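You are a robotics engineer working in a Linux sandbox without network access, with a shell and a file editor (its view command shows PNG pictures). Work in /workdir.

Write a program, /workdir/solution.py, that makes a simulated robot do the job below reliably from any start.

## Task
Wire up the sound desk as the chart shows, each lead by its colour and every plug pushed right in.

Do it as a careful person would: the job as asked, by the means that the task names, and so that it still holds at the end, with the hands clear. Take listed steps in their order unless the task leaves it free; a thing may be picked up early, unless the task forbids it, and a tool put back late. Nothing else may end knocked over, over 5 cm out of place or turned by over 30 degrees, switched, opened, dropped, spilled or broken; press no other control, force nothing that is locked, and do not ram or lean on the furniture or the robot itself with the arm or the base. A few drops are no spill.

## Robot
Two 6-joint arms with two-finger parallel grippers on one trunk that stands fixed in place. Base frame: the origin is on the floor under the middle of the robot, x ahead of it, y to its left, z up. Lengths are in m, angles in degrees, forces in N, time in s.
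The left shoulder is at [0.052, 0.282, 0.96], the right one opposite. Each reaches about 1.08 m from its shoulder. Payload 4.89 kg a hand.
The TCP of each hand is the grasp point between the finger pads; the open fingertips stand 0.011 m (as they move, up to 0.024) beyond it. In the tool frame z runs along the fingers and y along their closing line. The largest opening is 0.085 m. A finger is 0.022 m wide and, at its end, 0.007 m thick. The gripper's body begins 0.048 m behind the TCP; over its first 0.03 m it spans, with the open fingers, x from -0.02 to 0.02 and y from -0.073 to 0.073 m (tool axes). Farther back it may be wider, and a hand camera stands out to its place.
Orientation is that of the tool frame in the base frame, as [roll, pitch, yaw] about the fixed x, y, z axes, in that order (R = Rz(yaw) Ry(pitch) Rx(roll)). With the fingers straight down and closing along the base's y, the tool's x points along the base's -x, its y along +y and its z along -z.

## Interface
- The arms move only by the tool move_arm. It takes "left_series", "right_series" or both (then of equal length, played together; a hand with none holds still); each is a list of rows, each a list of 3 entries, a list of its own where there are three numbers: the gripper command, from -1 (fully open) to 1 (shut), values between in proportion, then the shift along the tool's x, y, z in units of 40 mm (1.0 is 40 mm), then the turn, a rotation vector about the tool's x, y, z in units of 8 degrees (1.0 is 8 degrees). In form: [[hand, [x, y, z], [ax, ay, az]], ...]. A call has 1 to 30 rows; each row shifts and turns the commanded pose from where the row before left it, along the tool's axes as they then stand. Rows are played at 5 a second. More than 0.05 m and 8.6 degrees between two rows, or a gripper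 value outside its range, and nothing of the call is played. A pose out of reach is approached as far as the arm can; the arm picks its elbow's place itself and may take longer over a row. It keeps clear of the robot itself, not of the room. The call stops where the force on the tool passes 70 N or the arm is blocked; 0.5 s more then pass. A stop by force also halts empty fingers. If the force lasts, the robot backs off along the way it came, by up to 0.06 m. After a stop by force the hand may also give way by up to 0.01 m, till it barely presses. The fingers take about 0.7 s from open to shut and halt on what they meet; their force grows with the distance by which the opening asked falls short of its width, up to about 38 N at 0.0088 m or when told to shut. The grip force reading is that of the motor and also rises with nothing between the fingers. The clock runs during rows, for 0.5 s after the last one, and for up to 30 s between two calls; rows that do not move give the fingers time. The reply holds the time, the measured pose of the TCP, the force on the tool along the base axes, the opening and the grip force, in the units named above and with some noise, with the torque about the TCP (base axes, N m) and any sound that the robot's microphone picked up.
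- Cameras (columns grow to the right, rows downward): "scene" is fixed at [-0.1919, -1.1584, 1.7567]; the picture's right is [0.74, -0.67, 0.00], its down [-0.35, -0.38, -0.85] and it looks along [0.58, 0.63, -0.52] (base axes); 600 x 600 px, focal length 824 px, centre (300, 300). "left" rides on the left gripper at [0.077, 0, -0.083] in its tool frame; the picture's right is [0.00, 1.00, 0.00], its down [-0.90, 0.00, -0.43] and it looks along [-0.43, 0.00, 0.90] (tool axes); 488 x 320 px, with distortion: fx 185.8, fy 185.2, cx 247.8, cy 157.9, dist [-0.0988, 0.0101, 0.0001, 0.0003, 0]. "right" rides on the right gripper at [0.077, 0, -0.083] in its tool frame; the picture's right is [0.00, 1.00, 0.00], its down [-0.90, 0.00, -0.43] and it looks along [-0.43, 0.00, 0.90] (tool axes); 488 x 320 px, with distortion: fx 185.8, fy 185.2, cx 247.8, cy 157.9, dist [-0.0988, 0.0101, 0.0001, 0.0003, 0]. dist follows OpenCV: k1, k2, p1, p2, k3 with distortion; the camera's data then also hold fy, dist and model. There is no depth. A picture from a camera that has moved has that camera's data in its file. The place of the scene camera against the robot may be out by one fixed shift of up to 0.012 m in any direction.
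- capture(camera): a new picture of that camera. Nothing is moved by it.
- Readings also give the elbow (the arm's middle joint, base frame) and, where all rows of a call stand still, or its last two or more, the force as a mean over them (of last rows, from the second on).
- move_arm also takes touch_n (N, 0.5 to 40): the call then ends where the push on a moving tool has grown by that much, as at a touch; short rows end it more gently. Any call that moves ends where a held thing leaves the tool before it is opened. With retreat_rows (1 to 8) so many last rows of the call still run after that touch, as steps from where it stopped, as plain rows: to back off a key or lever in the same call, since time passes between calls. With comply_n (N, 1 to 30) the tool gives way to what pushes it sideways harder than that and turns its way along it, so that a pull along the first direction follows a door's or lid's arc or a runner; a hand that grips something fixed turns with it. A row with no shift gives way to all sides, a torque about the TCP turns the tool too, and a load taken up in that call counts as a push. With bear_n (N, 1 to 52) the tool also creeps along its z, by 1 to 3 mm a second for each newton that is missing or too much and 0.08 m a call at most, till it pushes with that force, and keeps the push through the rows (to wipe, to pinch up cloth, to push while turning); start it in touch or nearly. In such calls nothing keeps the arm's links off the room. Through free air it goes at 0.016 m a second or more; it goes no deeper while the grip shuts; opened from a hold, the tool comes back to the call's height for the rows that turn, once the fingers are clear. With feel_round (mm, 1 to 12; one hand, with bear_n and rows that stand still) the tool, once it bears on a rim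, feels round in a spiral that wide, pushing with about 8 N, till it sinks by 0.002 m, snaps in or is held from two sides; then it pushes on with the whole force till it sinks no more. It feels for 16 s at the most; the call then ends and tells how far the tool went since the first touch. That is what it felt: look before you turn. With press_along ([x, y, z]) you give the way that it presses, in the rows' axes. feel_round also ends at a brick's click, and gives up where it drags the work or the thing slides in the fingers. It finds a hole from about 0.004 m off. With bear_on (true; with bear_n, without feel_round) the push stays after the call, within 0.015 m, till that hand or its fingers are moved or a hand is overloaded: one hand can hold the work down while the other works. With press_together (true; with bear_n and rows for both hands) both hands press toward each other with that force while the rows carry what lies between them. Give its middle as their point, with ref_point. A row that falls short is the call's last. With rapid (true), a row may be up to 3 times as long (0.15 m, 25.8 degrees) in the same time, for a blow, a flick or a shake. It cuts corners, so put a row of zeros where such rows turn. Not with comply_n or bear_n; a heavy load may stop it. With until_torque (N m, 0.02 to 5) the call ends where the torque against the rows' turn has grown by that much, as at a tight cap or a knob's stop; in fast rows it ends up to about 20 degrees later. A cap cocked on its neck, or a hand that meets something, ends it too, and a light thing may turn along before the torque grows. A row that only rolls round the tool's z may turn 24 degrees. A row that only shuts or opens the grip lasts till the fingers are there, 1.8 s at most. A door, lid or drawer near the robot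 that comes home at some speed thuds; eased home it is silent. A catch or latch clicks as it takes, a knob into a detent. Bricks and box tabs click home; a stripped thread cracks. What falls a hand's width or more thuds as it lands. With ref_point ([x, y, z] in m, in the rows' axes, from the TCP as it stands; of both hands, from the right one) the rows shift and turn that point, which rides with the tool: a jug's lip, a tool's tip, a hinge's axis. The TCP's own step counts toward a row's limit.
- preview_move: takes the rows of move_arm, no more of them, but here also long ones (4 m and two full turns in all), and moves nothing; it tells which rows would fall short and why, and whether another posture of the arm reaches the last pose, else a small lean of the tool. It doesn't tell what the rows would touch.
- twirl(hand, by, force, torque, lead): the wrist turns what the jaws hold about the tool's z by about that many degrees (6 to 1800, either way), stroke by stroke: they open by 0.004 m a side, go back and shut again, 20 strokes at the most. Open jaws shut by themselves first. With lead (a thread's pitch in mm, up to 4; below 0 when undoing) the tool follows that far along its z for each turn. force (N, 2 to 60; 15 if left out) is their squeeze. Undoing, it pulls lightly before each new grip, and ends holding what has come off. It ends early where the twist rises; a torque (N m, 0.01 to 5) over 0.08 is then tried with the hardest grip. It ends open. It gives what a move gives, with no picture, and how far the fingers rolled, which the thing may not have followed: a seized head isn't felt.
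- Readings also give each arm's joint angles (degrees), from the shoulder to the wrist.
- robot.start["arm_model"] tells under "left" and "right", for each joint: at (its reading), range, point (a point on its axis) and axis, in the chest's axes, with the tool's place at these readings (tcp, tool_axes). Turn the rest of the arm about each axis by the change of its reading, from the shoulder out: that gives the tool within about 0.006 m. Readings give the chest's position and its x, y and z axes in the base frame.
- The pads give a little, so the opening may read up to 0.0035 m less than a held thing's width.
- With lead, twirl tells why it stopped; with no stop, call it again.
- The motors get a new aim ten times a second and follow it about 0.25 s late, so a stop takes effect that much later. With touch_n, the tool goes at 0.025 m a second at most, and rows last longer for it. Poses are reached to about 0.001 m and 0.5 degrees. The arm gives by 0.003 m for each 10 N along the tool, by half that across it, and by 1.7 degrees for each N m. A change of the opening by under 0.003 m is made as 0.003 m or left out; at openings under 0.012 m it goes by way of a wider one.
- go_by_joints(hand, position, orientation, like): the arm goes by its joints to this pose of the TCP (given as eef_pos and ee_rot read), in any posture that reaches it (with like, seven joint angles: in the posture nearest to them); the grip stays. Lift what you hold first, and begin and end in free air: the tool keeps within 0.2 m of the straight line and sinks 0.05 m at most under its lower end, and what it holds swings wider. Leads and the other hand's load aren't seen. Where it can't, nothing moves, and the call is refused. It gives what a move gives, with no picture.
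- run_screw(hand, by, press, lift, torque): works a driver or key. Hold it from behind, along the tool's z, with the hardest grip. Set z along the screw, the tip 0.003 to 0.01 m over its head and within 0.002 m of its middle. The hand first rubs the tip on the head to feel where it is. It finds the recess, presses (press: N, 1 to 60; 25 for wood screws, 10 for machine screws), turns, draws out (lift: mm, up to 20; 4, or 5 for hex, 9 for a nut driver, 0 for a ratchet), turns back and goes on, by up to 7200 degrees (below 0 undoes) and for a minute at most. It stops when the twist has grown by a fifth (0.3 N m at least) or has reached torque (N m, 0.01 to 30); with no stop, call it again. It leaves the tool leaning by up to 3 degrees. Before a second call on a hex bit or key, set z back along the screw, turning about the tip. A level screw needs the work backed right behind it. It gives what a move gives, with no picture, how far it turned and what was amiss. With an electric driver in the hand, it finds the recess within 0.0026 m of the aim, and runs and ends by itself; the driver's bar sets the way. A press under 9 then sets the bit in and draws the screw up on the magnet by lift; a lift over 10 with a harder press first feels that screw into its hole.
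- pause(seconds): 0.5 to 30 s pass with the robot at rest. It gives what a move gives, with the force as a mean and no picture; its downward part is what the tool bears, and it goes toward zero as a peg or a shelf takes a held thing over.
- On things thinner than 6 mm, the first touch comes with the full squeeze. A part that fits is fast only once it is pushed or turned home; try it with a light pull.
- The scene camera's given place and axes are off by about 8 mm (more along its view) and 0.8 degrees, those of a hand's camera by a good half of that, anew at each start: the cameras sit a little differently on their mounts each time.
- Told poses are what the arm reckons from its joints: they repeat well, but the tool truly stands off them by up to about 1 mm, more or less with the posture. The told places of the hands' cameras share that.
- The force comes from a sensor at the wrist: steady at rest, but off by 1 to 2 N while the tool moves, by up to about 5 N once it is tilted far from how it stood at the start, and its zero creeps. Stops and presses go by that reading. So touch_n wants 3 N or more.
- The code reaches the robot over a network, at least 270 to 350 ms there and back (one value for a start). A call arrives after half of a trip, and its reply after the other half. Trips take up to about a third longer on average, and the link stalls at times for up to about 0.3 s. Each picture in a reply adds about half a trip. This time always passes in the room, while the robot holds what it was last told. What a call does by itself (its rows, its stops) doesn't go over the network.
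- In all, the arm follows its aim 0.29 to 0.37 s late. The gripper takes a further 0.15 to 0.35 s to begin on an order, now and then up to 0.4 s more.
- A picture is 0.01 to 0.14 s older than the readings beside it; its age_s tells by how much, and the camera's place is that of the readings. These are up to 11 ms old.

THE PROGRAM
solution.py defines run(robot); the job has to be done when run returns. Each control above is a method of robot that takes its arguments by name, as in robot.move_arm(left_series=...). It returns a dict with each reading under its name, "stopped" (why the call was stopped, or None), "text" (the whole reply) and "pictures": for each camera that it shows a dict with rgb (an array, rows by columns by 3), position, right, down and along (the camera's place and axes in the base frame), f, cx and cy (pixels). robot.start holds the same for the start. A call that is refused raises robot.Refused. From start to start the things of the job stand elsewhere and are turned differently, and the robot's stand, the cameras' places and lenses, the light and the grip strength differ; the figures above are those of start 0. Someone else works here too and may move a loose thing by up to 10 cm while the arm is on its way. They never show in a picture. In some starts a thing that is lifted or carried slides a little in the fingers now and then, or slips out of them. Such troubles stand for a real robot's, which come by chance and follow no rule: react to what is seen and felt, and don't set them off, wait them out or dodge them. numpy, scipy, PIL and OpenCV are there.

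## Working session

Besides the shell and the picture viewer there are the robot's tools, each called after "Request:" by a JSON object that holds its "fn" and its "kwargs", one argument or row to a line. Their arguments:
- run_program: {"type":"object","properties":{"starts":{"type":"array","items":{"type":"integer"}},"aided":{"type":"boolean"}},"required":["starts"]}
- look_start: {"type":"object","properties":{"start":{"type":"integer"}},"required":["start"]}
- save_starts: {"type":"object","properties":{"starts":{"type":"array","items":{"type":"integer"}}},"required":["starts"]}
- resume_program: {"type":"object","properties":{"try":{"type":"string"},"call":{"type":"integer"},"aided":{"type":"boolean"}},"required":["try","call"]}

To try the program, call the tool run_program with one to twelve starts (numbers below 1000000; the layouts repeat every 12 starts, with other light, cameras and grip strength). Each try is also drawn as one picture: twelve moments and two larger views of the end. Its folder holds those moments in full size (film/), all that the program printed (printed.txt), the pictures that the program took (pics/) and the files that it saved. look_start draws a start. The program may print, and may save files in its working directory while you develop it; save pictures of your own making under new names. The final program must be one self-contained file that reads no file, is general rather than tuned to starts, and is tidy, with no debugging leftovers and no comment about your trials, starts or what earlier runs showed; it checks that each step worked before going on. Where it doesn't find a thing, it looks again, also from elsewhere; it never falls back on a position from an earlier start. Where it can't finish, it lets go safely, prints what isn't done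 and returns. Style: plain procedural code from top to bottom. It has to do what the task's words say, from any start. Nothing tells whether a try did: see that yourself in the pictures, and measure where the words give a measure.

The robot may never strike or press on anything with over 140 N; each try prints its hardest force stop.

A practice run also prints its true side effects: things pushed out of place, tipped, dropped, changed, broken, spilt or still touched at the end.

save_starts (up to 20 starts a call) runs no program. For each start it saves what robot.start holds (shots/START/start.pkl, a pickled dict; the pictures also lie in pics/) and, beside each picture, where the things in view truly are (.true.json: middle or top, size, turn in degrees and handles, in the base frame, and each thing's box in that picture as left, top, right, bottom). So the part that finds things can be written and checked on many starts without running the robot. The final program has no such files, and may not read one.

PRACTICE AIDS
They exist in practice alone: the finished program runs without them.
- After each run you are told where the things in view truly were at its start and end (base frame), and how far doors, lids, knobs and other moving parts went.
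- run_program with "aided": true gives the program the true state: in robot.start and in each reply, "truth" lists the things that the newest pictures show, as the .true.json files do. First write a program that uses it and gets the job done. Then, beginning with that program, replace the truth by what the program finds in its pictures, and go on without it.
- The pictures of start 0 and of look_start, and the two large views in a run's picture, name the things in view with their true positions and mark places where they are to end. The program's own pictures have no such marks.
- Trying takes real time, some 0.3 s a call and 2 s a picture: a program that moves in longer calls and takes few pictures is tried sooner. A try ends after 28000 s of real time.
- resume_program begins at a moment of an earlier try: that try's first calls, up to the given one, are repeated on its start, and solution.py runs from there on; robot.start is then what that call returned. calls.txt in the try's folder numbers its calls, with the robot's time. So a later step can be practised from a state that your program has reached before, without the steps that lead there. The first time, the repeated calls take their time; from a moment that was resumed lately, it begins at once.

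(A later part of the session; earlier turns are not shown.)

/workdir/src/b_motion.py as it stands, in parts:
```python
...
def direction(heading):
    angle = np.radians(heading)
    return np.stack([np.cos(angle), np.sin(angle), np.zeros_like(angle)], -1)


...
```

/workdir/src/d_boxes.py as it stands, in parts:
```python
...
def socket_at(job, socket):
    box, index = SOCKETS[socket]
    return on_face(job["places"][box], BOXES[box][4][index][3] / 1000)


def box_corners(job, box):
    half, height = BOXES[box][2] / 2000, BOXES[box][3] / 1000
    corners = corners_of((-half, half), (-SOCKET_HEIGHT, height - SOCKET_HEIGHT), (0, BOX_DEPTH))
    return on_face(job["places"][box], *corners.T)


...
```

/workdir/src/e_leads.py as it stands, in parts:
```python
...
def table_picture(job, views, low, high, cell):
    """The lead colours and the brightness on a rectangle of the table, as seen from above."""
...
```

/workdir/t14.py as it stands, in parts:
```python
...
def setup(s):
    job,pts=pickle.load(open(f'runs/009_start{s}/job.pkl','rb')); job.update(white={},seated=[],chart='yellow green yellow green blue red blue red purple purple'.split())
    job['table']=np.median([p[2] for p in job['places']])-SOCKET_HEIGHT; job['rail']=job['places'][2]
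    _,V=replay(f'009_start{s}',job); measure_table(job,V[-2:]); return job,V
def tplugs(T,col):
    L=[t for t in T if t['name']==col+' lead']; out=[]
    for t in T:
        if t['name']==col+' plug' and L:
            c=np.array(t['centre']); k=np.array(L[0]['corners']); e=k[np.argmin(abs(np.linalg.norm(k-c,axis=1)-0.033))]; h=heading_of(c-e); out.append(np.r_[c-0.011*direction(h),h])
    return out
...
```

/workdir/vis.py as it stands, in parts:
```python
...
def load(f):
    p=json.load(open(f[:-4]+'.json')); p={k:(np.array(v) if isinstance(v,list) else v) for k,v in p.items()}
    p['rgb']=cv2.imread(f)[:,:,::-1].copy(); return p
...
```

```bash
cd /workdir && cat src/d_boxes.py src/e_leads.py
```

```text
# ---------------------------------------------------------------- boxes and chart
# A box's place is [x, y, z, heading, roll]: the middle of its face at socket height, the
# way in which a plug goes in, and how far its left side is raised.

def on_face(place, left, up=0.0, deep=0.0):
    """Points given along a box's face, above its sockets and into the box."""
    axes = Rotation.from_euler("ZX", place[3:], degrees=True).as_matrix()
    return place[:3] + np.stack(np.broadcast_arrays(deep, left, up), -1) @ axes.T


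def socket_at(job, socket):
    box, index = SOCKETS[socket]
    return on_face(job["places"][box], BOXES[box][4][index][3] / 1000)


def box_corners(job, box):
    half, height = BOXES[box][2] / 2000, BOXES[box][3] / 1000
    corners = corners_of((-half, half), (-SOCKET_HEIGHT, height - SOCKET_HEIGHT), (0, BOX_DEPTH))
    return on_face(job["places"][box], *corners.T)


def box_gap(job, points):
    """Distance from each point to the nearest box."""
    gaps = []
    for place, (_, _, width, height, _) in zip(job["places"], BOXES):
        half = np.array([BOX_DEPTH, width / 1000, height / 1000]) / 2
        local = (points - place[:3]) @ Rotation.from_euler("z", place[3], degrees=True).as_matrix()
        beyond = abs(local - [half[0], 0, half[2] - SOCKET_HEIGHT]) - half
        gaps.append(np.linalg.norm(np.maximum(beyond, 0), axis=-1))
    return np.min(gaps, axis=0)


def socket_name(socket):
    box, index = SOCKETS[socket]
    return "%s %s" % (BOXES[box][0], BOXES[box][4][index][0])


def lettering(box):
    """For each word on the box's face: a grid of places on the face, and the ink on them."""
    name, name_width, _, _, labels = BOXES[box]
    words = [(name, name_width, 9.6, 0, -NAME_BELOW_SOCKET)]
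    words += [label + (LABEL_ABOVE_SOCKET,) for label in labels]
    patches = []
    for text, width, height, left, up in words:
        ink = np.zeros((160, 1100), np.uint8)
        cv2.putText(ink, text, (20, 120), cv2.FONT_HERSHEY_SIMPLEX, 4, 255, 17, cv2.LINE_AA)
        x, y, w, h = cv2.boundingRect(ink)
        ink = cv2.resize(ink[y:y + h, x:x + w], (round(width * 10), round(height * 10)))
        ink = cv2.GaussianBlur(np.pad(ink, 20).astype(np.float32), (0, 0), 7)
        lefts, ups = np.meshgrid(*[(count - 1) / 2e4 - np.arange(count) / 1e4
                                   for count in ink.shape[::-1]])
        sign = -1 if name == "JINGLES" else 1
        patches.append([part[2::7, 2::7] for part in (lefts + left / 1000, ups + up, sign * ink)])
    return patches


def standard(values):
    values = values - values.mean()
    return values / (np.linalg.norm(values) + 1e-6)


def grey_of(view):
    """Brightness, with not-a-number where the fingers are."""
    return np.where(unhidden(view) > 0, view["rgb"].mean(2), np.nan).astype(np.float32)


def row_of_faces(points):
    """Place of the upright plane that holds most of the points: the boxes' lettering."""
    best = []
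    for heading in np.arange(-15, 15, 0.5):
        depth = points @ direction(heading)
        near = abs(depth[:, None] - depth[::5]) < 0.002
        best.append((near.sum(0).max(), heading, points[near[:, near.sum(0).argmax()]]))
    _, heading, inside = max(best, key=lambda entry: entry[0])
    labels = np.percentile(inside[:, 2], 60)
    return np.r_[inside[:, :2].mean(0), labels - LABEL_ABOVE_SOCKET, heading, 0]


def search_box(views, box, around, span, depths):
    """The most likely places of a box's lettering, up to a span beside a given place."""
    patches, cell = lettering(box), 0.0007
    rise, reach = 14, round(span / cell)
    lefts, ups = np.meshgrid((reach + 140 - np.arange(2 * reach + 281)) * cell,
                             (rise + 40 - np.arange(2 * rise + 90)) * cell)
    greys = [np.nan_to_num(grey_of(view), nan=80) for view in views]
    scores = np.zeros((len(depths), 2 * rise + 1, 2 * reach + 1))
    for score, deep in zip(scores, depths):
        grid = on_face(around, lefts, ups, deep)
        flats = [sample(view, grey, grid) for view, grey in zip(views, greys)]
        for word_lefts, word_ups, ink in patches:
            row, column = 40 - round(word_ups[0, 0] / cell), 140 - round(word_lefts[0, 0] / cell)
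            part = np.s_[row:row + 2 * rise + len(ink), column:column + 2 * reach + ink.shape[1]]
            matches = [cv2.matchTemplate(flat[part], ink, cv2.TM_CCOEFF_NORMED) for flat in flats]
            score += np.sort(matches, axis=0)[-2:].mean(0)
    guesses = []
    for _ in range(3):
        layer, row, column = np.unravel_index(scores.argmax(), scores.shape)
        point = on_face(around, (reach - column) * cell, (rise - row) * cell, depths[layer])
        guesses.append(np.r_[point, around[3:]])
        scores[:, :, max(column - 6, 0):column + 7] = -9
    return guesses


def fit_box(views, box, guess):
    """Refine a box's place on its lettering; returns how well that matches, and the place."""
    words, patches = [], lettering(box)
    for view in views:
        grey = grey_of(view)
        for lefts, ups, ink in patches:
            points = on_face(guess, lefts, ups)
            distance = np.linalg.norm(points.mean((0, 1)) - view["eye"])
            if distance < 0.35 and sample(view, grey, points).min() > 0:
                words.append((view, np.nan_to_num(grey), lefts, ups, standard(ink), distance ** -3))
    if len(words) < 2:
        return 0.0, guess
    units = np.array([0.001, 0.001, 0.001, 2, 1])

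    def match(change):
        place = guess + change * units
        matches = [(standard(sample(view, grey, on_face(place, lefts, ups))) * ink).sum()
                   for view, grey, lefts, ups, ink, _ in words]
        return np.average(np.maximum(matches, 0) ** 3, weights=[word[-1] for word in words])

    best = minimize(lambda change: -match(change), np.zeros(5), method="Nelder-Mead", options={
        "initial_simplex": np.eye(6, 5), "xatol": 0.05, "fatol": 1e-4, "maxfev": 400})
    return np.cbrt(-best.fun), guess + best.x * units


def locate_box(views, box, around, span, depths):
    """The box's place if the views show it near another place, else None."""
    fits = [fit_box(views, box, guess) for guess in search_box(views, box, around, span, depths)]
    match, place = max(fits, key=lambda fit: fit[0])
    return place if match > 0.67 else None


def colour_maps(rgb, white):
    """For each lead colour, how fully each pixel shows it, from 0 to 1."""
    smooth = cv2.GaussianBlur(rgb.astype(np.float32), (0, 0), 0.5) / np.float32(white)
    hue, _, value = cv2.split(cv2.cvtColor(smooth, cv2.COLOR_RGB2HSV))
    strength = np.clip(((value - smooth.min(2)) / (value + 0.1) - 0.1) / 0.3, 0, 1)
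    return {colour: strength * np.clip((21 - abs(wrap(hue - own))) / 7, 0, 1)
            for colour, own in HUES.items()}


def read_chart(job, views, points):
    """The lead colour of each socket, from where the chart's lines run down side by side."""
    middle = job["places"][2]
    behind = points[((points - middle[:3]) @ direction(middle[3]) > BOX_DEPTH + 0.02)
                    & (points[:, 2] > middle[2] + 0.02)]
    if len(behind) < 20:
        return None
    terms = np.c_[np.ones(len(behind)), behind[:, 1:] - np.median(behind[:, 1:], axis=0)]
    plane = least_squares(lambda plane: terms @ plane - behind[:, 0],
                          [np.median(behind[:, 0]), 0, 0.5], loss="cauchy", f_scale=0.003).x
    ys, zs = np.meshgrid(np.arange(0.28, -0.28, -0.001), np.arange(-0.13, 0.13, 0.002))
    grid = np.stack([plane[0] + plane[1] * ys + plane[2] * zs, ys, zs], -1)
    grid[..., 1:] += np.median(behind[:, 1:], axis=0)
    colours, votes = list(HUES), []
    for view in views:
        middle_of_card = sample(view, view["rgb"], grid[30:-30, 180:-180]).reshape(-1, 3)
        white = np.median(middle_of_card[np.argsort(middle_of_card.min(1))[-3000:]], axis=0)
        maps = colour_maps(view["rgb"], white)
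        flat = np.stack([sample(view, maps[colour] * unhidden(view), grid) for colour in colours])
        for row in np.moveaxis(flat, 1, 0):
            ends = np.flatnonzero(np.diff(np.r_[0, row.max(0) > 0.35, 0])).reshape(-1, 2)
            lines = [colours[row[:, a:b].sum(1).argmax()] for a, b in ends if 2 <= b - a <= 12]
            if sorted(lines) == sorted(colours * 2):
                votes.append(tuple(lines))
    reading = max(votes, key=votes.count, default=None)
    return reading if votes.count(reading) >= 4 else None


# ---------------------------------------------------------------- leads
# A plug is [x, y, z, heading]: the middle of its barrel, and where its pin points.

def level_grid(job, low, high, cell):
    """Points over a rectangle of the table, at the height of a lying plug's axis."""
    xs, ys = np.meshgrid(np.arange(low[0], high[0], cell), np.arange(low[1], high[1], cell),
                         indexing="ij")
    return np.stack([xs, ys, np.full_like(xs, job["table"] + BARREL_RADIUS)], -1)


def measure_table(job, views):
    """Find the table's near edge, and the colour that each camera gives its top."""
    edges = []
    for view in views:
        front, y = job["rail"][0], view["eye"][1]
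        grid = level_grid(job, (front - 0.4, y - 0.15), (front - 0.04, y + 0.15), 0.001)
        flat = sample(view, view["rgb"].astype(np.float32), grid - [0, 0, BARREL_RADIUS])
        job["white"][view["hand"]] = np.median(flat[-150:], axis=(0, 1))
        profile = np.median(flat.mean(2), axis=1)
        first = np.flatnonzero(profile > 0)[0] + 3
        edges.append(grid[first + 3 + abs(profile[first + 6:] - profile[first:-6]).argmax(), 0, 0])
    job["edge"] = max(edges)


def seated_plug(job, socket):
    heading = job["places"][SOCKETS[socket][0]][3]
    return np.r_[socket_at(job, socket) - BARREL_END * direction(heading), heading]


def plug_points(plug, first=-BOOT_END, last=PIN_END):
    """Points that cover a stretch of a plug."""
    along, aside = np.meshgrid(np.linspace(first, last, 12), (-0.006, 0.006))
    return (plug[:3] + along.reshape(-1, 1) * direction(plug[3])
            + aside.reshape(-1, 1) * direction(plug[3] + 90))


def table_picture(job, views, low, high, cell):
    """The lead colours and the brightness on a rectangle of the table, as seen from above."""
    grid = level_grid(job, low, high, cell)
    bodies = [box_corners(job, box) for box in range(len(BOXES))]
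    bodies += [plug_points(seated_plug(job, socket), -BARREL_END, BARREL_END) + [0, 0, rise]
               for socket in job["seated"] for rise in (-0.004, 0.006)]
    picture = {"grid": grid, "cell": cell, "eyes": np.full(grid.shape, 9.0),
               "layers": {name: np.zeros(grid.shape[:2], np.float32) for name in [*HUES, "grey"]}}
    for view in views:
        eye, hidden = view["eye"], np.zeros(grid.shape[:2], np.uint8)
        for body in bodies:
            spread = (eye[2] - grid[0, 0, 2]) / np.maximum(eye[2] - body[:, 2:], 0.01)
            cells = (eye + (body - eye) * spread - grid[0, 0])[:, 1::-1] / cell
            cv2.fillConvexPoly(hidden, cv2.convexHull(cells.round().astype(np.int32)), 1)
        hidden = cv2.dilate(hidden, np.ones((round(0.003 / cell) * 2 + 1,) * 2, np.uint8))
        take = ((hidden == 0) & (sample(view, unhidden(view), grid) > 0.99)
                & (grid[..., 0] > job["edge"] - 0.01) & ((grid - eye) @ view["axes"][:, 2] > 0.02)
                & (np.linalg.norm(grid - eye, axis=2) < np.linalg.norm(grid - picture["eyes"], axis=2)))
        white = job["white"][view["hand"]]
        layers = colour_maps(view["rgb"], white)
        layers["grey"] = (view["rgb"].mean(2) / white.mean()).astype(np.float32)
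        for name, layer in layers.items():
            picture["layers"][name][take] = sample(view, layer, grid)[take]
        picture["eyes"][take] = eye
    return picture


def value_at(picture, layer, points):
    cells = (points - picture["grid"][0, 0])[..., :2] / picture["cell"]
    return map_coordinates(picture["layers"][layer], np.moveaxis(cells, -1, 0), order=1)


def fit_plug(picture, colour, point):
    """The plug whose barrel best fits a blob of its colour, and how well it fits."""
    along, aside = np.meshgrid(np.linspace(-0.024, 0.024, 33), np.linspace(-0.014, 0.014, 21))
    shape = standard(np.clip((0.019 - abs(along)) / 0.004, 0, 1)
                     * np.clip((0.0095 - abs(aside)) / 0.003, 0, 1))
    units = np.array([0.001, 0.001, 4])

    def match(guess):
        x, y, heading = guess * units
        points = ([x, y, 0] + along[..., None] * direction(heading)
                  + aside[..., None] * direction(heading + 90))
        return (standard(value_at(picture, colour, points)) * shape).sum()

    guess = max((np.r_[point[:2], heading] / units for heading in range(0, 180, 15)), key=match)
    best = minimize(lambda guess: -match(guess), guess, method="Nelder-Mead",
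                    options={"initial_simplex": guess + np.eye(4, 3), "xatol": 0.05, "fatol": 1e-4})
    x, y, heading = best.x * units
    centre = np.array([x, y, point[2]])

    def tail(heading):
        boot = centre - np.linspace(0.018, 0.023, 4)[:, None] * direction(heading)
        fan = direction(heading + np.linspace(-30, 30, 9))[:, None]
        cord = boot[-1] - np.linspace(0.005, 0.03, 12)[:, None] * fan
        return value_at(picture, colour, cord).mean(1).max() - value_at(picture, "grey", boot).mean()

    return -best.fun, np.r_[centre, wrap(max(heading, heading + 180, key=tail))]


def find_plugs(picture, colour, count):
    """Up to so many plugs of a colour, the clearest first."""
    blobs = cv2.GaussianBlur(picture["layers"][colour], (0, 0), 0.005 / picture["cell"])
    found = []
    for _ in range(count + 4):
        row, column = np.unravel_index(blobs.argmax(), blobs.shape)
        if blobs[row, column] < 0.45:
            break
        cv2.circle(blobs, (int(column), int(row)), round(0.02 / picture["cell"]), 0, -1)
        match, plug = fit_plug(picture, colour, picture["grid"][row, column])
        if match > 0.7 and all(np.linalg.norm((plug - other)[:2]) > 0.012 for _, other in found):
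            found.append((match, plug))
    return [plug for _, plug in sorted(found, key=lambda entry: -entry[0])[:count]]


def trace_cord(picture, colour, point, heading):
    """Points along a cord, a sixth of a link apart, for as far as it can be followed."""
    points, misses, turns = [point], 0, np.arange(-32, 33, 4)
    while len(points) <= 6 * LINKS - 2 and misses < 4:
        ahead = points[-1] + np.linspace(0.004, 0.022, 10)[:, None, None] * direction(heading + turns)
        seen = np.average(value_at(picture, colour, ahead), axis=0, weights=np.linspace(2, 1, 10))
        best = (seen - abs(turns) / 300).argmax()
        misses = misses + 1 if seen[best] < 0.2 else 0
        heading += turns[best]
        points.append(points[-1] + LINK / 6 * direction(heading))
    return np.array(points[:len(points) - misses])


def cord_points(job, picture, colour):
    """Where a colour lies on the table; a cord is raised near a plug that is plugged in."""
    shown = picture["layers"][colour] > 0.4
    seen, eyes = picture["grid"][shown], picture["eyes"][shown]
    points = seen
    ends = [seated_plug(job, socket) for socket in job["seated"] if job["chart"][socket] == colour]
    for _ in range(2 if ends else 0):
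        distance = np.min([np.linalg.norm((points - end[:3])[:, :2], axis=1) for end in ends], 0)
        height = np.interp(distance, (0.06, 0.17), (SOCKET_HEIGHT - BARREL_RADIUS, 0))
        points = seen + (eyes - seen) * (height / (eyes - seen)[:, 2])[:, None]
    return np.vstack([points] + [plug_points(end, -0.04, BARREL_END) for end in ends])


def barrel_ends(job, view, colour, centre, heading):
    """How far ahead of their expected places the rear and the front of a barrel show."""
    along, aside = np.meshgrid(np.arange(-0.04, 0.04, 0.0002), np.linspace(-0.002, 0.002, 5))
    grid = (centre + [0, 0, BARREL_RADIUS] + along[..., None] * direction(heading)
            + aside[..., None] * direction(heading + 90))
    return grid, along[0]
```

```bash
cd /workdir && cat dev.py t12.py t14.py; cat solution.py | tail -80; ls runs
```

```text
import glob,pickle,os,time
for f in sorted(glob.glob('/workdir/src/*.py')): exec(compile(open(f).read(),f,'exec'))
np.set_printoptions(linewidth=200,suppress=True,precision=2)
class Fake:
    def capture(self,camera): return {'pictures':{camera:self.p}}
def replay(run,job=None):
    job=job or dict(mount={}); job['robot']=Fake(); V=[]
    for h,st,p,tag,truth in pickle.load(open(f'/workdir/runs/{run}/log.pkl','rb')):
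        job['robot'].p=p; job['reading']=st; v=snap(job,h); v['tag']=tag; v['truth']=truth; V.append(v)
    return job,V
from dev import *
M=pickle.load(open('v/M.pkl','rb')); E={}
NAMES=['wireless receiver','jingle player','audio mixer','audio recorder','studio speaker']
for s in range(12,24):
    t0=time.process_time()
    job,V=replay(f'009_start{s}'); pts=[]
    for h in SIDE:
        W=[v for v in V if v['hand']==h]; pts.append(calibrate(job,h,W[2:],W[0]))
    V=[mounted(v,job['mount'][v['hand']]) for v in V]; pts=np.vstack(pts); t1=time.process_time()
    row=row_of_faces(pts); T={t['name']:t for v in V+replay(f'007_start{s}')[1][:16] for t in v['truth']}
    F=V[4:10]; job['places']=[]; o=''; qs=[]
    for b in range(5):
        G=search_box(F,b,row,0.42,np.arange(-0.036,0.01,0.004)); R=[fit_box(F,b,g) for g in G]; q,p=max(R,key=lambda r:r[0]); job['places'].append(p); qs.append([round(float(r[0])*100) for r in R])
        t=T.get(NAMES[b])
        if t:
            hd=t['yaw']+90; tr=np.r_[np.array(t['centre'][:2])-0.055*direction(hd)[:2],0.774,hd,0]; e=(p-tr)*[1e3,1e3,1e3,1,1]; E.setdefault(b,[]).append(e); o+=f' {b}:{e.round(1)}' if abs(e[:3]).max()>1.6 or abs(e[3:]).max()>1 else ''
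    t2=time.process_time()
    ch=read_chart(job,V[10:14],pts)
    print(s,row.round(3).tolist(),o,''.join(c[0] for c in ch) if ch else None,'t',round(t1-t0,1),round(t2-t1,1),round(time.process_time()-t2,1))
    print('   ',qs)
    job.pop('robot'); pickle.dump((job,pts),open(f'runs/009_start{s}/job.pkl','wb'))
for b in E: print(b,np.mean(E[b],0),np.std(E[b],0))
from dev import *
def setup(s):
    job,pts=pickle.load(open(f'runs/009_start{s}/job.pkl','rb')); job.update(white={},seated=[],chart='yellow green yellow green blue red blue red purple purple'.split())
    job['table']=np.median([p[2] for p in job['places']])-SOCKET_HEIGHT; job['rail']=job['places'][2]
    _,V=replay(f'009_start{s}',job); measure_table(job,V[-2:]); return job,V
def tplugs(T,col):
    L=[t for t in T if t['name']==col+' lead']; out=[]
    for t in T:
        if t['name']==col+' plug' and L:
            c=np.array(t['centre']); k=np.array(L[0]['corners']); e=k[np.argmin(abs(np.linalg.norm(k-c,axis=1)-0.033))]; h=heading_of(c-e); out.append(np.r_[c-0.011*direction(h),h])
    return out
if __name__=='__main__':
  ims=[];EE=[];CL=[]
  for s in range(12,24):
    job,V=setup(s); t0=time.process_time()
    pic=table_picture(job,V[-2:],(job['edge']-0.01,-0.72),(job['rail'][0]+0.16,0.72),0.0015); o=''
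    im=np.repeat(pic['layers']['grey'][...,None],3,2)*120
    for c,b in zip(HUES,[(0,0,255),(0,255,255),(0,255,0),(255,80,0),(255,0,200)]):
        a=pic['layers'][c][...,None]; im=im*(1-a)+a*b
    im=im.astype(np.uint8).copy(); px=lambda p:tuple(((p-pic['grid'][0,0])[1::-1]/0.0015).round().astype(int))
    for c in HUES:
        P=find_plugs(pic,c,2); T=tplugs(V[-2]['truth'],c)+tplugs(V[-1]['truth'],c); o+=f' {c[0]}{len(P)}'
        for p in P:
            t=min(T,key=lambda t:np.linalg.norm((t-p)[:2])); e=np.r_[(p-t)[:2]*1000,wrap(p[3]-t[3])]; EE.append(e)
            if abs(e[:2]).max()>5 or abs(e[2])>10: o+=str(e)
            tr=trace_cord(pic,c,p[:3]-LINK/3*direction(p[3]),p[3]+180); o+=f':{len(tr)}'
            cv2.line(im,px(p[:3]),px(p[:3]+PIN_END*direction(p[3])),(255,255,255),1)
            for q in tr: cv2.circle(im,px(q),1,(255,255,255),-1)
    t1=time.process_time()-t0
    _,V7=replay(f'007_start{s}',job)
    for v,c in zip([v for v in V7 if v['tag']=='above'],['red','green','green']):
        pc=table_picture(job,[v],v['tcp']-0.1,v['tcp']+0.1,0.0007); P=find_plugs(pc,c,1)
        if not P: continue
        p=P[0]; t=min(tplugs(v['truth'],c),key=lambda t:np.linalg.norm((t-p)[:2])); CL.append([(p-t)[:3]@direction(t[3])*1000,(p-t)[:3]@direction(t[3]+90)*1000,wrap(p[3]-t[3])])
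    print(s,round(job['edge'],3),round(job['table'],4),o,round(t1,1)); ims.append(im[::-1,::-1][:290])
  print(np.mean(EE,0),np.std(EE,0),len(CL),np.mean(CL,0),np.std(CL,0))
  cv2.imwrite('v/a.png',np.vstack([np.hstack([ims[i],ims[j]]) for i,j in ((0,2),(3,7),(9,11))]))


def reaches(hand, poses):
    """Whether the arm gets to each pose with some bend left in its elbow and wrist."""
    poses = np.atleast_2d(poses)
    side, fingers = SIDE[hand], axes_of(poses)[:, :, 2]
    wrist = poses[:, :3] - 0.242 * fingers - [0.06, 0.42 * side, 0.96]
    swing = heading_of(wrist) + side * np.degrees(np.arcsin(0.134 / np.hypot(*wrist[:, :2].T)))
    offset = np.cross(fingers, direction(swing + 90))
    wrist -= 0.1 * offset / np.linalg.norm(offset, axis=1, keepdims=True)
    stretch = np.hypot((wrist * direction(swing)).sum(1), wrist[:, 2])
    return (stretch < 0.803) & (abs(poses[:, 3] - swing) < 165) & (abs(poses[:, 3]) < 172)


def fingertip(opening):
    """How far the fingertips stand beyond the TCP."""
    return 0.024 - 0.013 * (opening / OPEN) ** 2


# ---------------------------------------------------------------- moving

def between(waypoints, step):
    """Poses along the waypoints, at most one row apart."""
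    poses = [np.asarray(waypoints[0], float)]
    for goal in waypoints[1:]:
        change = goal - poses[-1]
        count = max(np.linalg.norm(change[:3]) / step, np.linalg.norm(change[3:]) / 7, 1)
        poses += list(np.linspace(poses[-1], goal, int(np.ceil(count)) + 1)[1:])
    return np.array(poses)


def move(job, paths, step=0.04, rest=0, **options):
    """Play the waypoints of one or both hands; returns why it stopped early, or None."""
    series = {}
    for hand, waypoints in paths.items():
        poses = between([pose_of(job, hand)] + list(waypoints), step)
        axes = axes_of(poses)
        series[hand] = [
            [(axes[i].T @ (poses[i + 1, :3] - poses[i, :3]) / 0.04).tolist(),
             (Rotation.from_matrix(axes[i].T @ axes[i + 1]).as_rotvec(degrees=True) / 8).tolist()]
            for i in range(len(poses) - 1)]
    count = max(len(rows) for rows in series.values()) + rest
    job["heard"] = ""
    for first in range(0, count, 30):
        call = {}
        for hand, rows in series.items():
            rows = rows + [[[0, 0, 0], [0, 0, 0]]] * (count - len(rows))
            grip = 1 - 2 * job["opening"][hand] / OPEN
            call[hand + "_series"] = [[grip] + row for row in rows[first:first + 30]]
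        job["reading"] = job["robot"].move_arm(**call, **options)
        job["heard"] += "".join(re.findall("heard:.*", job["reading"]["text"]))
        if job["reading"]["stopped"]:
            return job["reading"]["stopped"]
    return None


def set_fingers(job, hand, opening):
    """Open or shut the fingers in place; returns the width that they reach."""
    job["opening"][hand] = opening
    move(job, {hand: []}, rest=3)
    return job["reading"][hand + "_width"]
def run(robot):
    job=dict(robot=robot,reading=robot.start,opening=dict(left=OPEN,right=OPEN)); LOG=[]
    def both(tag,x,yl,yr,z,hd,t,w):
        job['opening']=dict(left=w,right=w)
        P=dict(left=[np.array([x,yl,z,hd,t,0])],right=[np.array([x,-yr,z,-hd,t,0])])
        if not all(reaches(h,P[h])[0] for h in P): print('reach?',tag)
        s=move(job,P,rest=2)
        if s: print(tag,s[:100])
        for h in P:
            r=robot.capture(camera=h); LOG.append((h,{k:v for k,v in job['reading'].items() if k not in('pictures','truth')},r['pictures'][h],tag,r.get('truth')))
    both('fingers',0.64,0.28,0.28,0.87,0,0,OPEN)
    both('f24',0.64,0.28,0.28,0.87,0,0,0.024)
    both('survey',0.78,0.28,0.0,0.86,0,20,OPEN)
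    both('survey',0.78,0.14,0.14,0.86,0,20,OPEN)
    both('survey',0.78,0.0,0.28,0.86,0,20,OPEN)
    both('survey',0.80,0.27,0.27,0.93,-30,35,OPEN)
    both('survey',0.85,0.14,0.14,0.97,0,52,OPEN)
    both('over',0.755,0.25,0.25,0.97,0,-6,0)
    pickle.dump(LOG,open('log.pkl','wb'))
002_start4
003_start11
003_start2
003_start3
003_start9
004_start4
005_start4
006_start4
007_start12
007_start13
007_start14
007_start15
007_start16
007_start17
007_start18
007_start19
007_start20
007_start21
007_start22
007_start23
008_start4
009_start12
009_start13
009_start14
009_start15
009_start16
009_start17
009_start18
009_start19
009_start20
009_start21
009_start22
009_start23
```

```bash
cd /workdir && cat exp_base.py | head -80; cat exp_grasp.py | head -90; cat mont.py; ls runs/009_start12 runs/007_start12; python -c "
import pickle
L=pickle.load(open('runs/009_start12/log.pkl','rb'))
print(L[-1][1]['text'])
for t in L[-1][4]: print(t)
"
```

```text
import numpy as np, time, pickle
from scipy.spatial.transform import Rotation as Rot
np.set_printoptions(precision=4,suppress=True,linewidth=200)
def frame(yaw, tilt, spin=0):
    return (Rot.from_euler('z', yaw, degrees=True) * Rot.from_euler('y', 180 - tilt, degrees=True)* Rot.from_euler('z', spin, degrees=True)).as_matrix()
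def pose(st, hand):
    return np.array(st[hand + '_eef_pos']), Rot.from_euler('xyz', st[hand + '_ee_rot'], degrees=True).as_matrix()
def rows_to(p0, R0, p1, R1, g, step=0.04, ang=8):
    rv = Rot.from_matrix(R0.T @ R1).as_rotvec()
    n = max(1, int(np.ceil(max(np.linalg.norm(p1 - p0) / step, np.degrees(np.linalg.norm(rv)) / ang))))
    rows = []
    for i in range(n):
        R = R0 @ Rot.from_rotvec(rv * i / n).as_matrix()
        rows.append([g, list(R.T @ (p1 - p0) / n / 0.04), list(np.degrees(rv) / n / 8)])
    return rows
S={}
def G(w): return 1-2*w/0.085
def show(tag,hand):
    st=S['st']; extra=[l for l in st['text'].split('\n') if not l.startswith(('left','right','chest','clock'))]
    print(tag,st['clock'],st[hand+'_eef_pos'],st[hand+'_ee_rot'],'F',st[hand+'_contact_force'],'M',st[hand+'_moment'],'w',st[hand+'_width'],st[hand+'_finger_force'],(st['stopped'] or '')[30:70],[e for e in extra if not e.startswith('stopped')])
def go(hand,p,R,g,tag='go',step=0.04,still=0,**kw):
    p0,R0=pose(S['st'],hand)
    rows=rows_to(p0,R0,np.array(p),R,g,step)+[[g,[0,0,0],[0,0,0]]]*still
    while rows:
        S['st']=S['robot'].move_arm(**{hand+'_series':rows[:30]},**kw); rows=rows[30:]
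    show(tag,hand)
def stay(hand,g,n,tag='stay',**kw):
    S['st']=S['robot'].move_arm(**{hand+'_series':[[g,[0,0,0],[0,0,0]]]*n},**kw); show(tag,hand)
def cap(c):
    r=S['robot'].capture(camera=c); S['truth']=r.get('truth'); return r
def plugs(col):
    T=S['truth']; return [t for t in T if t['name'].startswith(col)]
import numpy as np, time, pickle
from scipy.spatial.transform import Rotation as Rot
np.set_printoptions(precision=4,suppress=True,linewidth=200)
def frame(yaw, tilt, spin=0):
    return (Rot.from_euler('z', yaw, degrees=True) * Rot.from_euler('y', 180 - tilt, degrees=True)* Rot.from_euler('z', spin, degrees=True)).as_matrix()
def pose(st, hand):
    return np.array(st[hand + '_eef_pos']), Rot.from_euler('xyz', st[hand + '_ee_rot'], degrees=True).as_matrix()
def rows_to(p0, R0, p1, R1, g, step=0.04, ang=8):
    rv = Rot.from_matrix(R0.T @ R1).as_rotvec()
    n = max(1, int(np.ceil(max(np.linalg.norm(p1 - p0) / step, np.degrees(np.linalg.norm(rv)) / ang))))
    rows = []
    for i in range(n):
        R = R0 @ Rot.from_rotvec(rv * i / n).as_matrix()
        rows.append([g, list(R.T @ (p1 - p0) / n / 0.04), list(np.degrees(rv) / n / 8)])
    return rows
S={}
def G(w): return 1-2*w/0.085
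def show(tag,hand):
    st=S['st']; extra=[l for l in st['text'].split('\n') if not l.startswith(('left','right','chest','clock'))]
    print(tag,st['clock'],st[hand+'_eef_pos'],st[hand+'_ee_rot'],'F',st[hand+'_contact_force'],'M',st[hand+'_moment'],'w',st[hand+'_width'],st[hand+'_finger_force'],(st['stopped'] or '')[30:70],[e for e in extra if not e.startswith('stopped')])
def go(hand,p,R,g,tag='go',step=0.04,still=0,**kw):
    p0,R0=pose(S['st'],hand)
    rows=rows_to(p0,R0,np.array(p),R,g,step)+[[g,[0,0,0],[0,0,0]]]*still
    while rows:
        S['st']=S['robot'].move_arm(**{hand+'_series':rows[:30]},**kw); rows=rows[30:]
    show(tag,hand)
def stay(hand,g,n,tag='stay',**kw):
    S['st']=S['robot'].move_arm(**{hand+'_series':[[g,[0,0,0],[0,0,0]]]*n},**kw); show(tag,hand)
def cap(c):
    r=S['robot'].capture(camera=c); S['truth']=r.get('truth'); return r
def plugs(col):
    T=S['truth']; return [t for t in T if t['name'].startswith(col)]
LOG=[]
def snap(h,tag):
    r=cap(h); LOG.append((h,{k:v for k,v in S['st'].items() if k not in('pictures','truth')},r['pictures'][h],tag,r['truth']))
def ends(col):
    T=S['truth']; lead=[t for t in T if t['name']==col+' lead'][0]; out=[]
    for t in T:
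        if t['name']==col+' plug':
            c=np.array(t['centre']); k=np.array(lead['corners']); e=k[np.argmin(abs(np.linalg.norm(k-c,axis=1)-0.033))]
            d=c-e; d[2]=0; out.append((c,d/np.linalg.norm(d),t))
    return out
def run(robot):
    global show
    S['robot']=robot; S['st']=robot.start; S['truth']=robot.start['truth']
    loud=show
    def show(tag,h):
        if S['st']['stopped'] and tag!='down' or 'heard' in S['st']['text']: loud(tag,h)
    for h,s in (('left',1),('right',-1)):
        o='right' if s>0 else 'left'
        go(o,[0.6,-0.42*s,1.0],frame(0,0),-1)
        for p,R in [([0.75,0.2*s,0.955],frame(0,-5)),([0.80,0.25*s,0.93],frame(-30*s,30)),([0.86,0.10*s,0.97],frame(0,45)),([0.84,0.03*s,0.98],frame(-10*s,35,40)),([0.84,0.12*s,0.98],frame(-10*s,35,-40)),
                    ([0.78,0.0*s,0.86],frame(0,20)),([0.78,0.12*s,0.86],frame(0,20)),([0.78,0.24*s,0.86],frame(0,20))]:
            go(h,p,R,-1,still=1); snap(h,'survey')
    for h,s,col in (('right',-1,'red'),('left',1,'green'),('left',1,'green')):
        o='right' if s>0 else 'left'
        go(o,[0.6,-0.42*s,1.0],frame(0,0),-1)
        go(h,[0.75,0.2*s,0.955],frame(0,-5),-1,still=1); snap(h,'over')
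        E=ends(col)
        if not E: continue
        c,d,t=max(E,key=lambda e:e[0][1]*s)
        yaw=np.degrees(np.arctan2(d[1],d[0])); R=frame(yaw,8)
        p=c-0.0135*d-0.0185*R[:,2]
        go(h,p+[0,0,0.07],R,G(0.024),still=1); snap(h,'above')
        E=ends(col); c2=min(E,key=lambda e:np.linalg.norm(e[0]-c))
        if np.linalg.norm(c2[0]-c)>0.002:
            print('MOVED',c,c2[0]); c,d,t=c2; yaw=np.degrees(np.arctan2(d[1],d[0])); R=frame(yaw,8); p=c-0.0135*d-0.0185*R[:,2]
            go(h,p+[0,0,0.07],R,G(0.024),still=1)
        go(h,p+[0,0,0.008],R,G(0.024),step=0.02)
        go(h,p-[0,0,0.004],R,G(0.024),'down',step=0.003,touch_n=3); z=pose(S['st'],h)[0][2]
        p[2]=z+0.0008
        go(h,p,R,G(0.024)); stay(h,1,1)
        def rep(tag):
            snap(h,tag); q,Q=pose(S['st'],h); E=ends(col)
            if not E: print('unseen'); return
            e=min(E,key=lambda e:np.linalg.norm(e[0]-q))
            print(col,tag,'z',round(q[2],4),(Q.T@(e[0]-q)*1000).round(1),e[2].get('tilt'),S['st'][h+'_width'],S['st'][h+'_finger_force'])
        rep('grip')
        go(h,p+[0,0,0.06],R,1,step=0.02,still=1); rep('lift')
        go(h,[0.66,0.25*s,0.83],frame(0,8),1,step=0.02,still=1); rep('c1')
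        go(h,[0.76,0.15*s,0.84],frame(0,8),1,step=0.02,still=1); rep('c2')
        q=np.array([0.62,p[1],p[2]])
        go(h,q+[0,0,0.05],R,1,step=0.02,still=1); rep('c3')
        go(h,q+[0,0,0.001],R,1,'down',step=0.01,touch_n=3); stay(h,G(0.024),3)
        go(h,q+[0,0,0.12],R,G(0.024))
    go(h,[0.75,0.2*s,0.955],frame(0,-5),-1,still=1); snap(h,'over'); cap('scene')
    pickle.dump(LOG,open('log.pkl','wb'))
import sys,cv2,numpy as np
# usage: mont.py out cols scale files...
out,cols,sc=sys.argv[1],int(sys.argv[2]),float(sys.argv[3])
ims=[]
for f in sys.argv[4:]:
    im=cv2.imread(f); im=cv2.resize(im,None,fx=sc,fy=sc,interpolation=cv2.INTER_CUBIC)
    cv2.putText(im,f.split('/')[-1][:-4],(3,14),0,0.5,(0,255,255),1); ims.append(im)
h=max(i.shape[0] for i in ims); w=max(i.shape[1] for i in ims)
ims=[cv2.copyMakeBorder(i,0,h-i.shape[0],0,w-i.shape[1],0) for i in ims]
while len(ims)%cols: ims.append(np.zeros_like(ims[0]))
cv2.imwrite(out,np.vstack([np.hstack(ims[i:i+cols]) for i in range(0,len(ims),cols)]))
runs/007_start12:
calls.txt
film
film.png
fix.pkl
log.pkl
pics
printed.txt
solution.py

runs/009_start12:
calls.txt
film
film.png
job.pkl
log.pkl
pics
printed.txt
solution.py
clock: 27.6
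left_eef_pos: [0.7547, 0.251, 0.9696]
left_ee_rot: [-179.8, -5.9, 180.0]
left_contact_force: [0.5, 0.3, -0.5]
left_mean force: [-0.18, 0.41, -0.37]
left_moment: [-0.07, 0.07, -0.02]
left_width: 0.0
left_finger_force: 23.7
left_joint angles: [2.7, 35.2, 0.0, 67.6, 96.9, 89.5, 2.7]
left_elbow: [0.3039, 0.4021, 1.3069]
right_eef_pos: [0.7559, -0.2505, 0.9702]
right_ee_rot: [-179.9, -6.0, -179.9]
right_contact_force: [0.4, 0.2, -0.8]
right_mean force: [-0.12, 0.19, -0.7]
right_moment: [-0.03, 0.07, 0.01]
right_width: 0.0
right_finger_force: 23.4
right_joint angles: [2.8, 35.5, 0.0, 67.0, 96.4, 89.8, 2.7]
right_elbow: [0.3061, -0.4011, 1.306]
left joints allow a turn about the tool's z of: [170.0, -170.0]
right joints allow a turn about the tool's z of: [170.0, -170.0]
chest position: [0.0001, -0.0, 0.96]
chest axes: [[1.0, 0.0, -0.0001], [0.0, 1.0, 0.0], [0.0001, 0.0, 1.0]]
{'name': 'yellow lead', 'centre': [0.846, -0.263, 0.743], 'corners': [[0.833, -0.104, 0.747], [0.833, -0.104, 0.747], [0.856, -0.423, 0.747], [0.856, -0.423, 0.747]], 'top_z': 0.747}
{'name': 'yellow plug', 'centre': [0.831, -0.071, 0.747], 'size': [0.014, 0.014, 0.07], 'yaw': 5.0, 'tilt': 90, 'foot_top_z': [0.739, 0.755]}
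{'name': 'yellow plug', 'centre': [0.858, -0.456, 0.747], 'size': [0.014, 0.014, 0.07], 'yaw': -177.0, 'tilt': 90, 'foot_top_z': [0.739, 0.755]}
{'name': 'green lead', 'centre': [0.661, 0.204, 0.743], 'corners': [[0.687, 0.362, 0.747], [0.636, 0.046, 0.747], [0.636, 0.046, 0.747], [0.687, 0.362, 0.747]], 'top_z': 0.747}
{'name': 'green plug', 'centre': [0.692, 0.394, 0.747], 'size': [0.014, 0.014, 0.07], 'yaw': -6.0, 'tilt': 90, 'foot_top_z': [0.74, 0.754]}
{'name': 'green plug', 'centre': [0.631, 0.013, 0.747], 'size': [0.014, 0.014, 0.07], 'yaw': 130.0, 'tilt': 90, 'foot_top_z': [0.74, 0.754]}
{'name': 'blue lead', 'centre': [0.809, 0.229, 0.745], 'corners': [[0.814, 0.39, 0.747], [0.814, 0.39, 0.747], [0.809, 0.069, 0.747], [0.809, 0.069, 0.747]], 'top_z': 0.749}
{'name': 'blue plug', 'centre': [0.818, 0.422, 0.747], 'size': [0.014, 0.014, 0.07], 'yaw': 173.0, 'tilt': 90, 'foot_top_z': [0.737, 0.756]}
{'name': 'blue plug', 'centre': [0.804, 0.036, 0.747], 'size': [0.014, 0.014, 0.07], 'yaw': -8.0, 'tilt': 90, 'foot_top_z': [0.737, 0.756]}
{'name': 'red lead', 'centre': [0.664, -0.15, 0.743], 'corners': [[0.667, 0.01, 0.747], [0.667, 0.01, 0.747], [0.659, -0.31, 0.747], [0.659, -0.31, 0.747]], 'top_z': 0.747}
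{'name': 'red plug', 'centre': [0.668, 0.043, 0.747], 'size': [0.014, 0.014, 0.07], 'yaw': -1.0, 'tilt': 90, 'foot_top_z': [0.739, 0.755]}
{'name': 'red plug', 'centre': [0.659, -0.343, 0.747], 'size': [0.014, 0.014, 0.07], 'yaw': 178.0, 'tilt': 90, 'foot_top_z': [0.739, 0.755]}
{'name': 'purple lead', 'centre': [0.806, 0.206, 0.743], 'corners': [[0.855, 0.358, 0.747], [0.756, 0.054, 0.747], [0.756, 0.054, 0.747], [0.855, 0.358, 0.747]], 'top_z': 0.747}
{'name': 'purple plug', 'centre': [0.864, 0.389, 0.747], 'size': [0.014, 0.014, 0.07], 'yaw': -17.0, 'tilt': 90, 'foot_top_z': [0.739, 0.755]}
{'name': 'purple plug', 'centre': [0.748, 0.023, 0.747], 'size': [0.014, 0.014, 0.07], 'yaw': 165.0, 'tilt': 90, 'foot_top_z': [0.739, 0.755]}
{'name': 'studio speaker', 'centre': [0.918, -0.267, 0.808], 'size': [0.08, 0.11, 0.135], 'yaw': -94.0, 'tilt': 0, 'foot_top_z': [0.74, 0.875]}
```

View /workdir/start0/pics/000_scene.png

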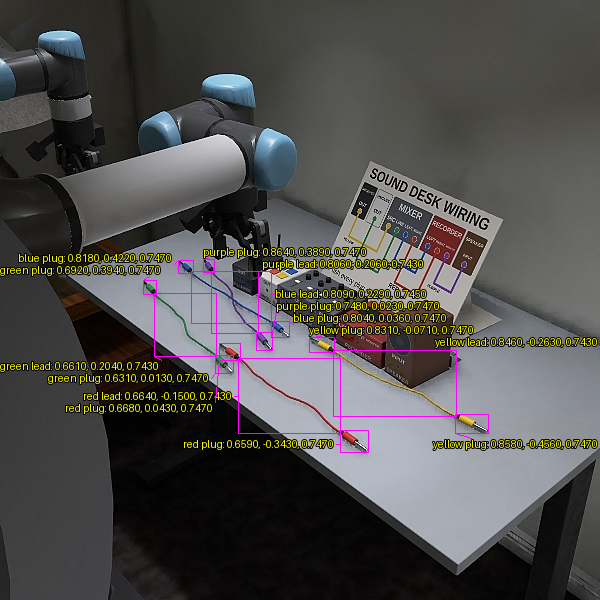

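```bash
cd /workdir && cat > t15.py <<'EOF'
from t14 import *
ims=[]
for s in range(12,24):
    job,V=setup(s)
    T=[t for v in V[-2:] for t in v['truth']]+[t for v in V for t in v['truth']]
    S=900; im=np.full((400,1000,3),235,np.uint8); px=lambda p:(int(500-p[1]*S),int(400-(p[0]-0.56)*S))
    cv2.line(im,px((0.582,1)),px((0.582,-1)),(0,0,0),1)
    for b in range(5):
        cv2.fillConvexPoly(im,cv2.convexHull(np.array([px(p) for p in box_corners(job,b)])),(90,90,90))
    COL=dict(zip(HUES,[(0,0,255),(0,190,220),(0,170,0),(255,80,0),(255,0,200)]))
    for k in range(10): cv2.circle(im,px(socket_at(job,k)),5,COL[job['chart'][k]],-1)
    pic=table_picture(job,V[-2:],(job['edge']-0.01,-0.72),(job['rail'][0]+0.16,0.72),0.0015)
    o=''
    for c in HUES:
        for p in pic['grid'][pic['layers'][c]>0.4]:
            if abs(p[1])<0.55: cv2.circle(im,px(p),1,COL[c],-1)
        P=[]
        for v in V[::-1]:
            for p in tplugs(v['truth'],c):
                if all(np.linalg.norm((p-q)[:2])>0.03 for q in P): P.append(p)
        for p in P:
            cv2.line(im,px(p[:3]-0.015*direction(p[3])),px(p[:3]+0.015*direction(p[3])),COL[c],11)
            cv2.line(im,px(p[:3]),px(p[:3]+0.046*direction(p[3])),(0,0,0),3)
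    cv2.putText(im,str(s%12),(5,30),0,1,(0,0,0),2)
    ims.append(cv2.resize(im,None,fx=.6,fy=.6,interpolation=cv2.INTER_AREA))
cv2.imwrite('v/layouts.png',np.vstack([np.hstack(ims[i:i+3]) for i in range(0,12,3)]))
EOF
python t15.py
```

```text
(no output)
```

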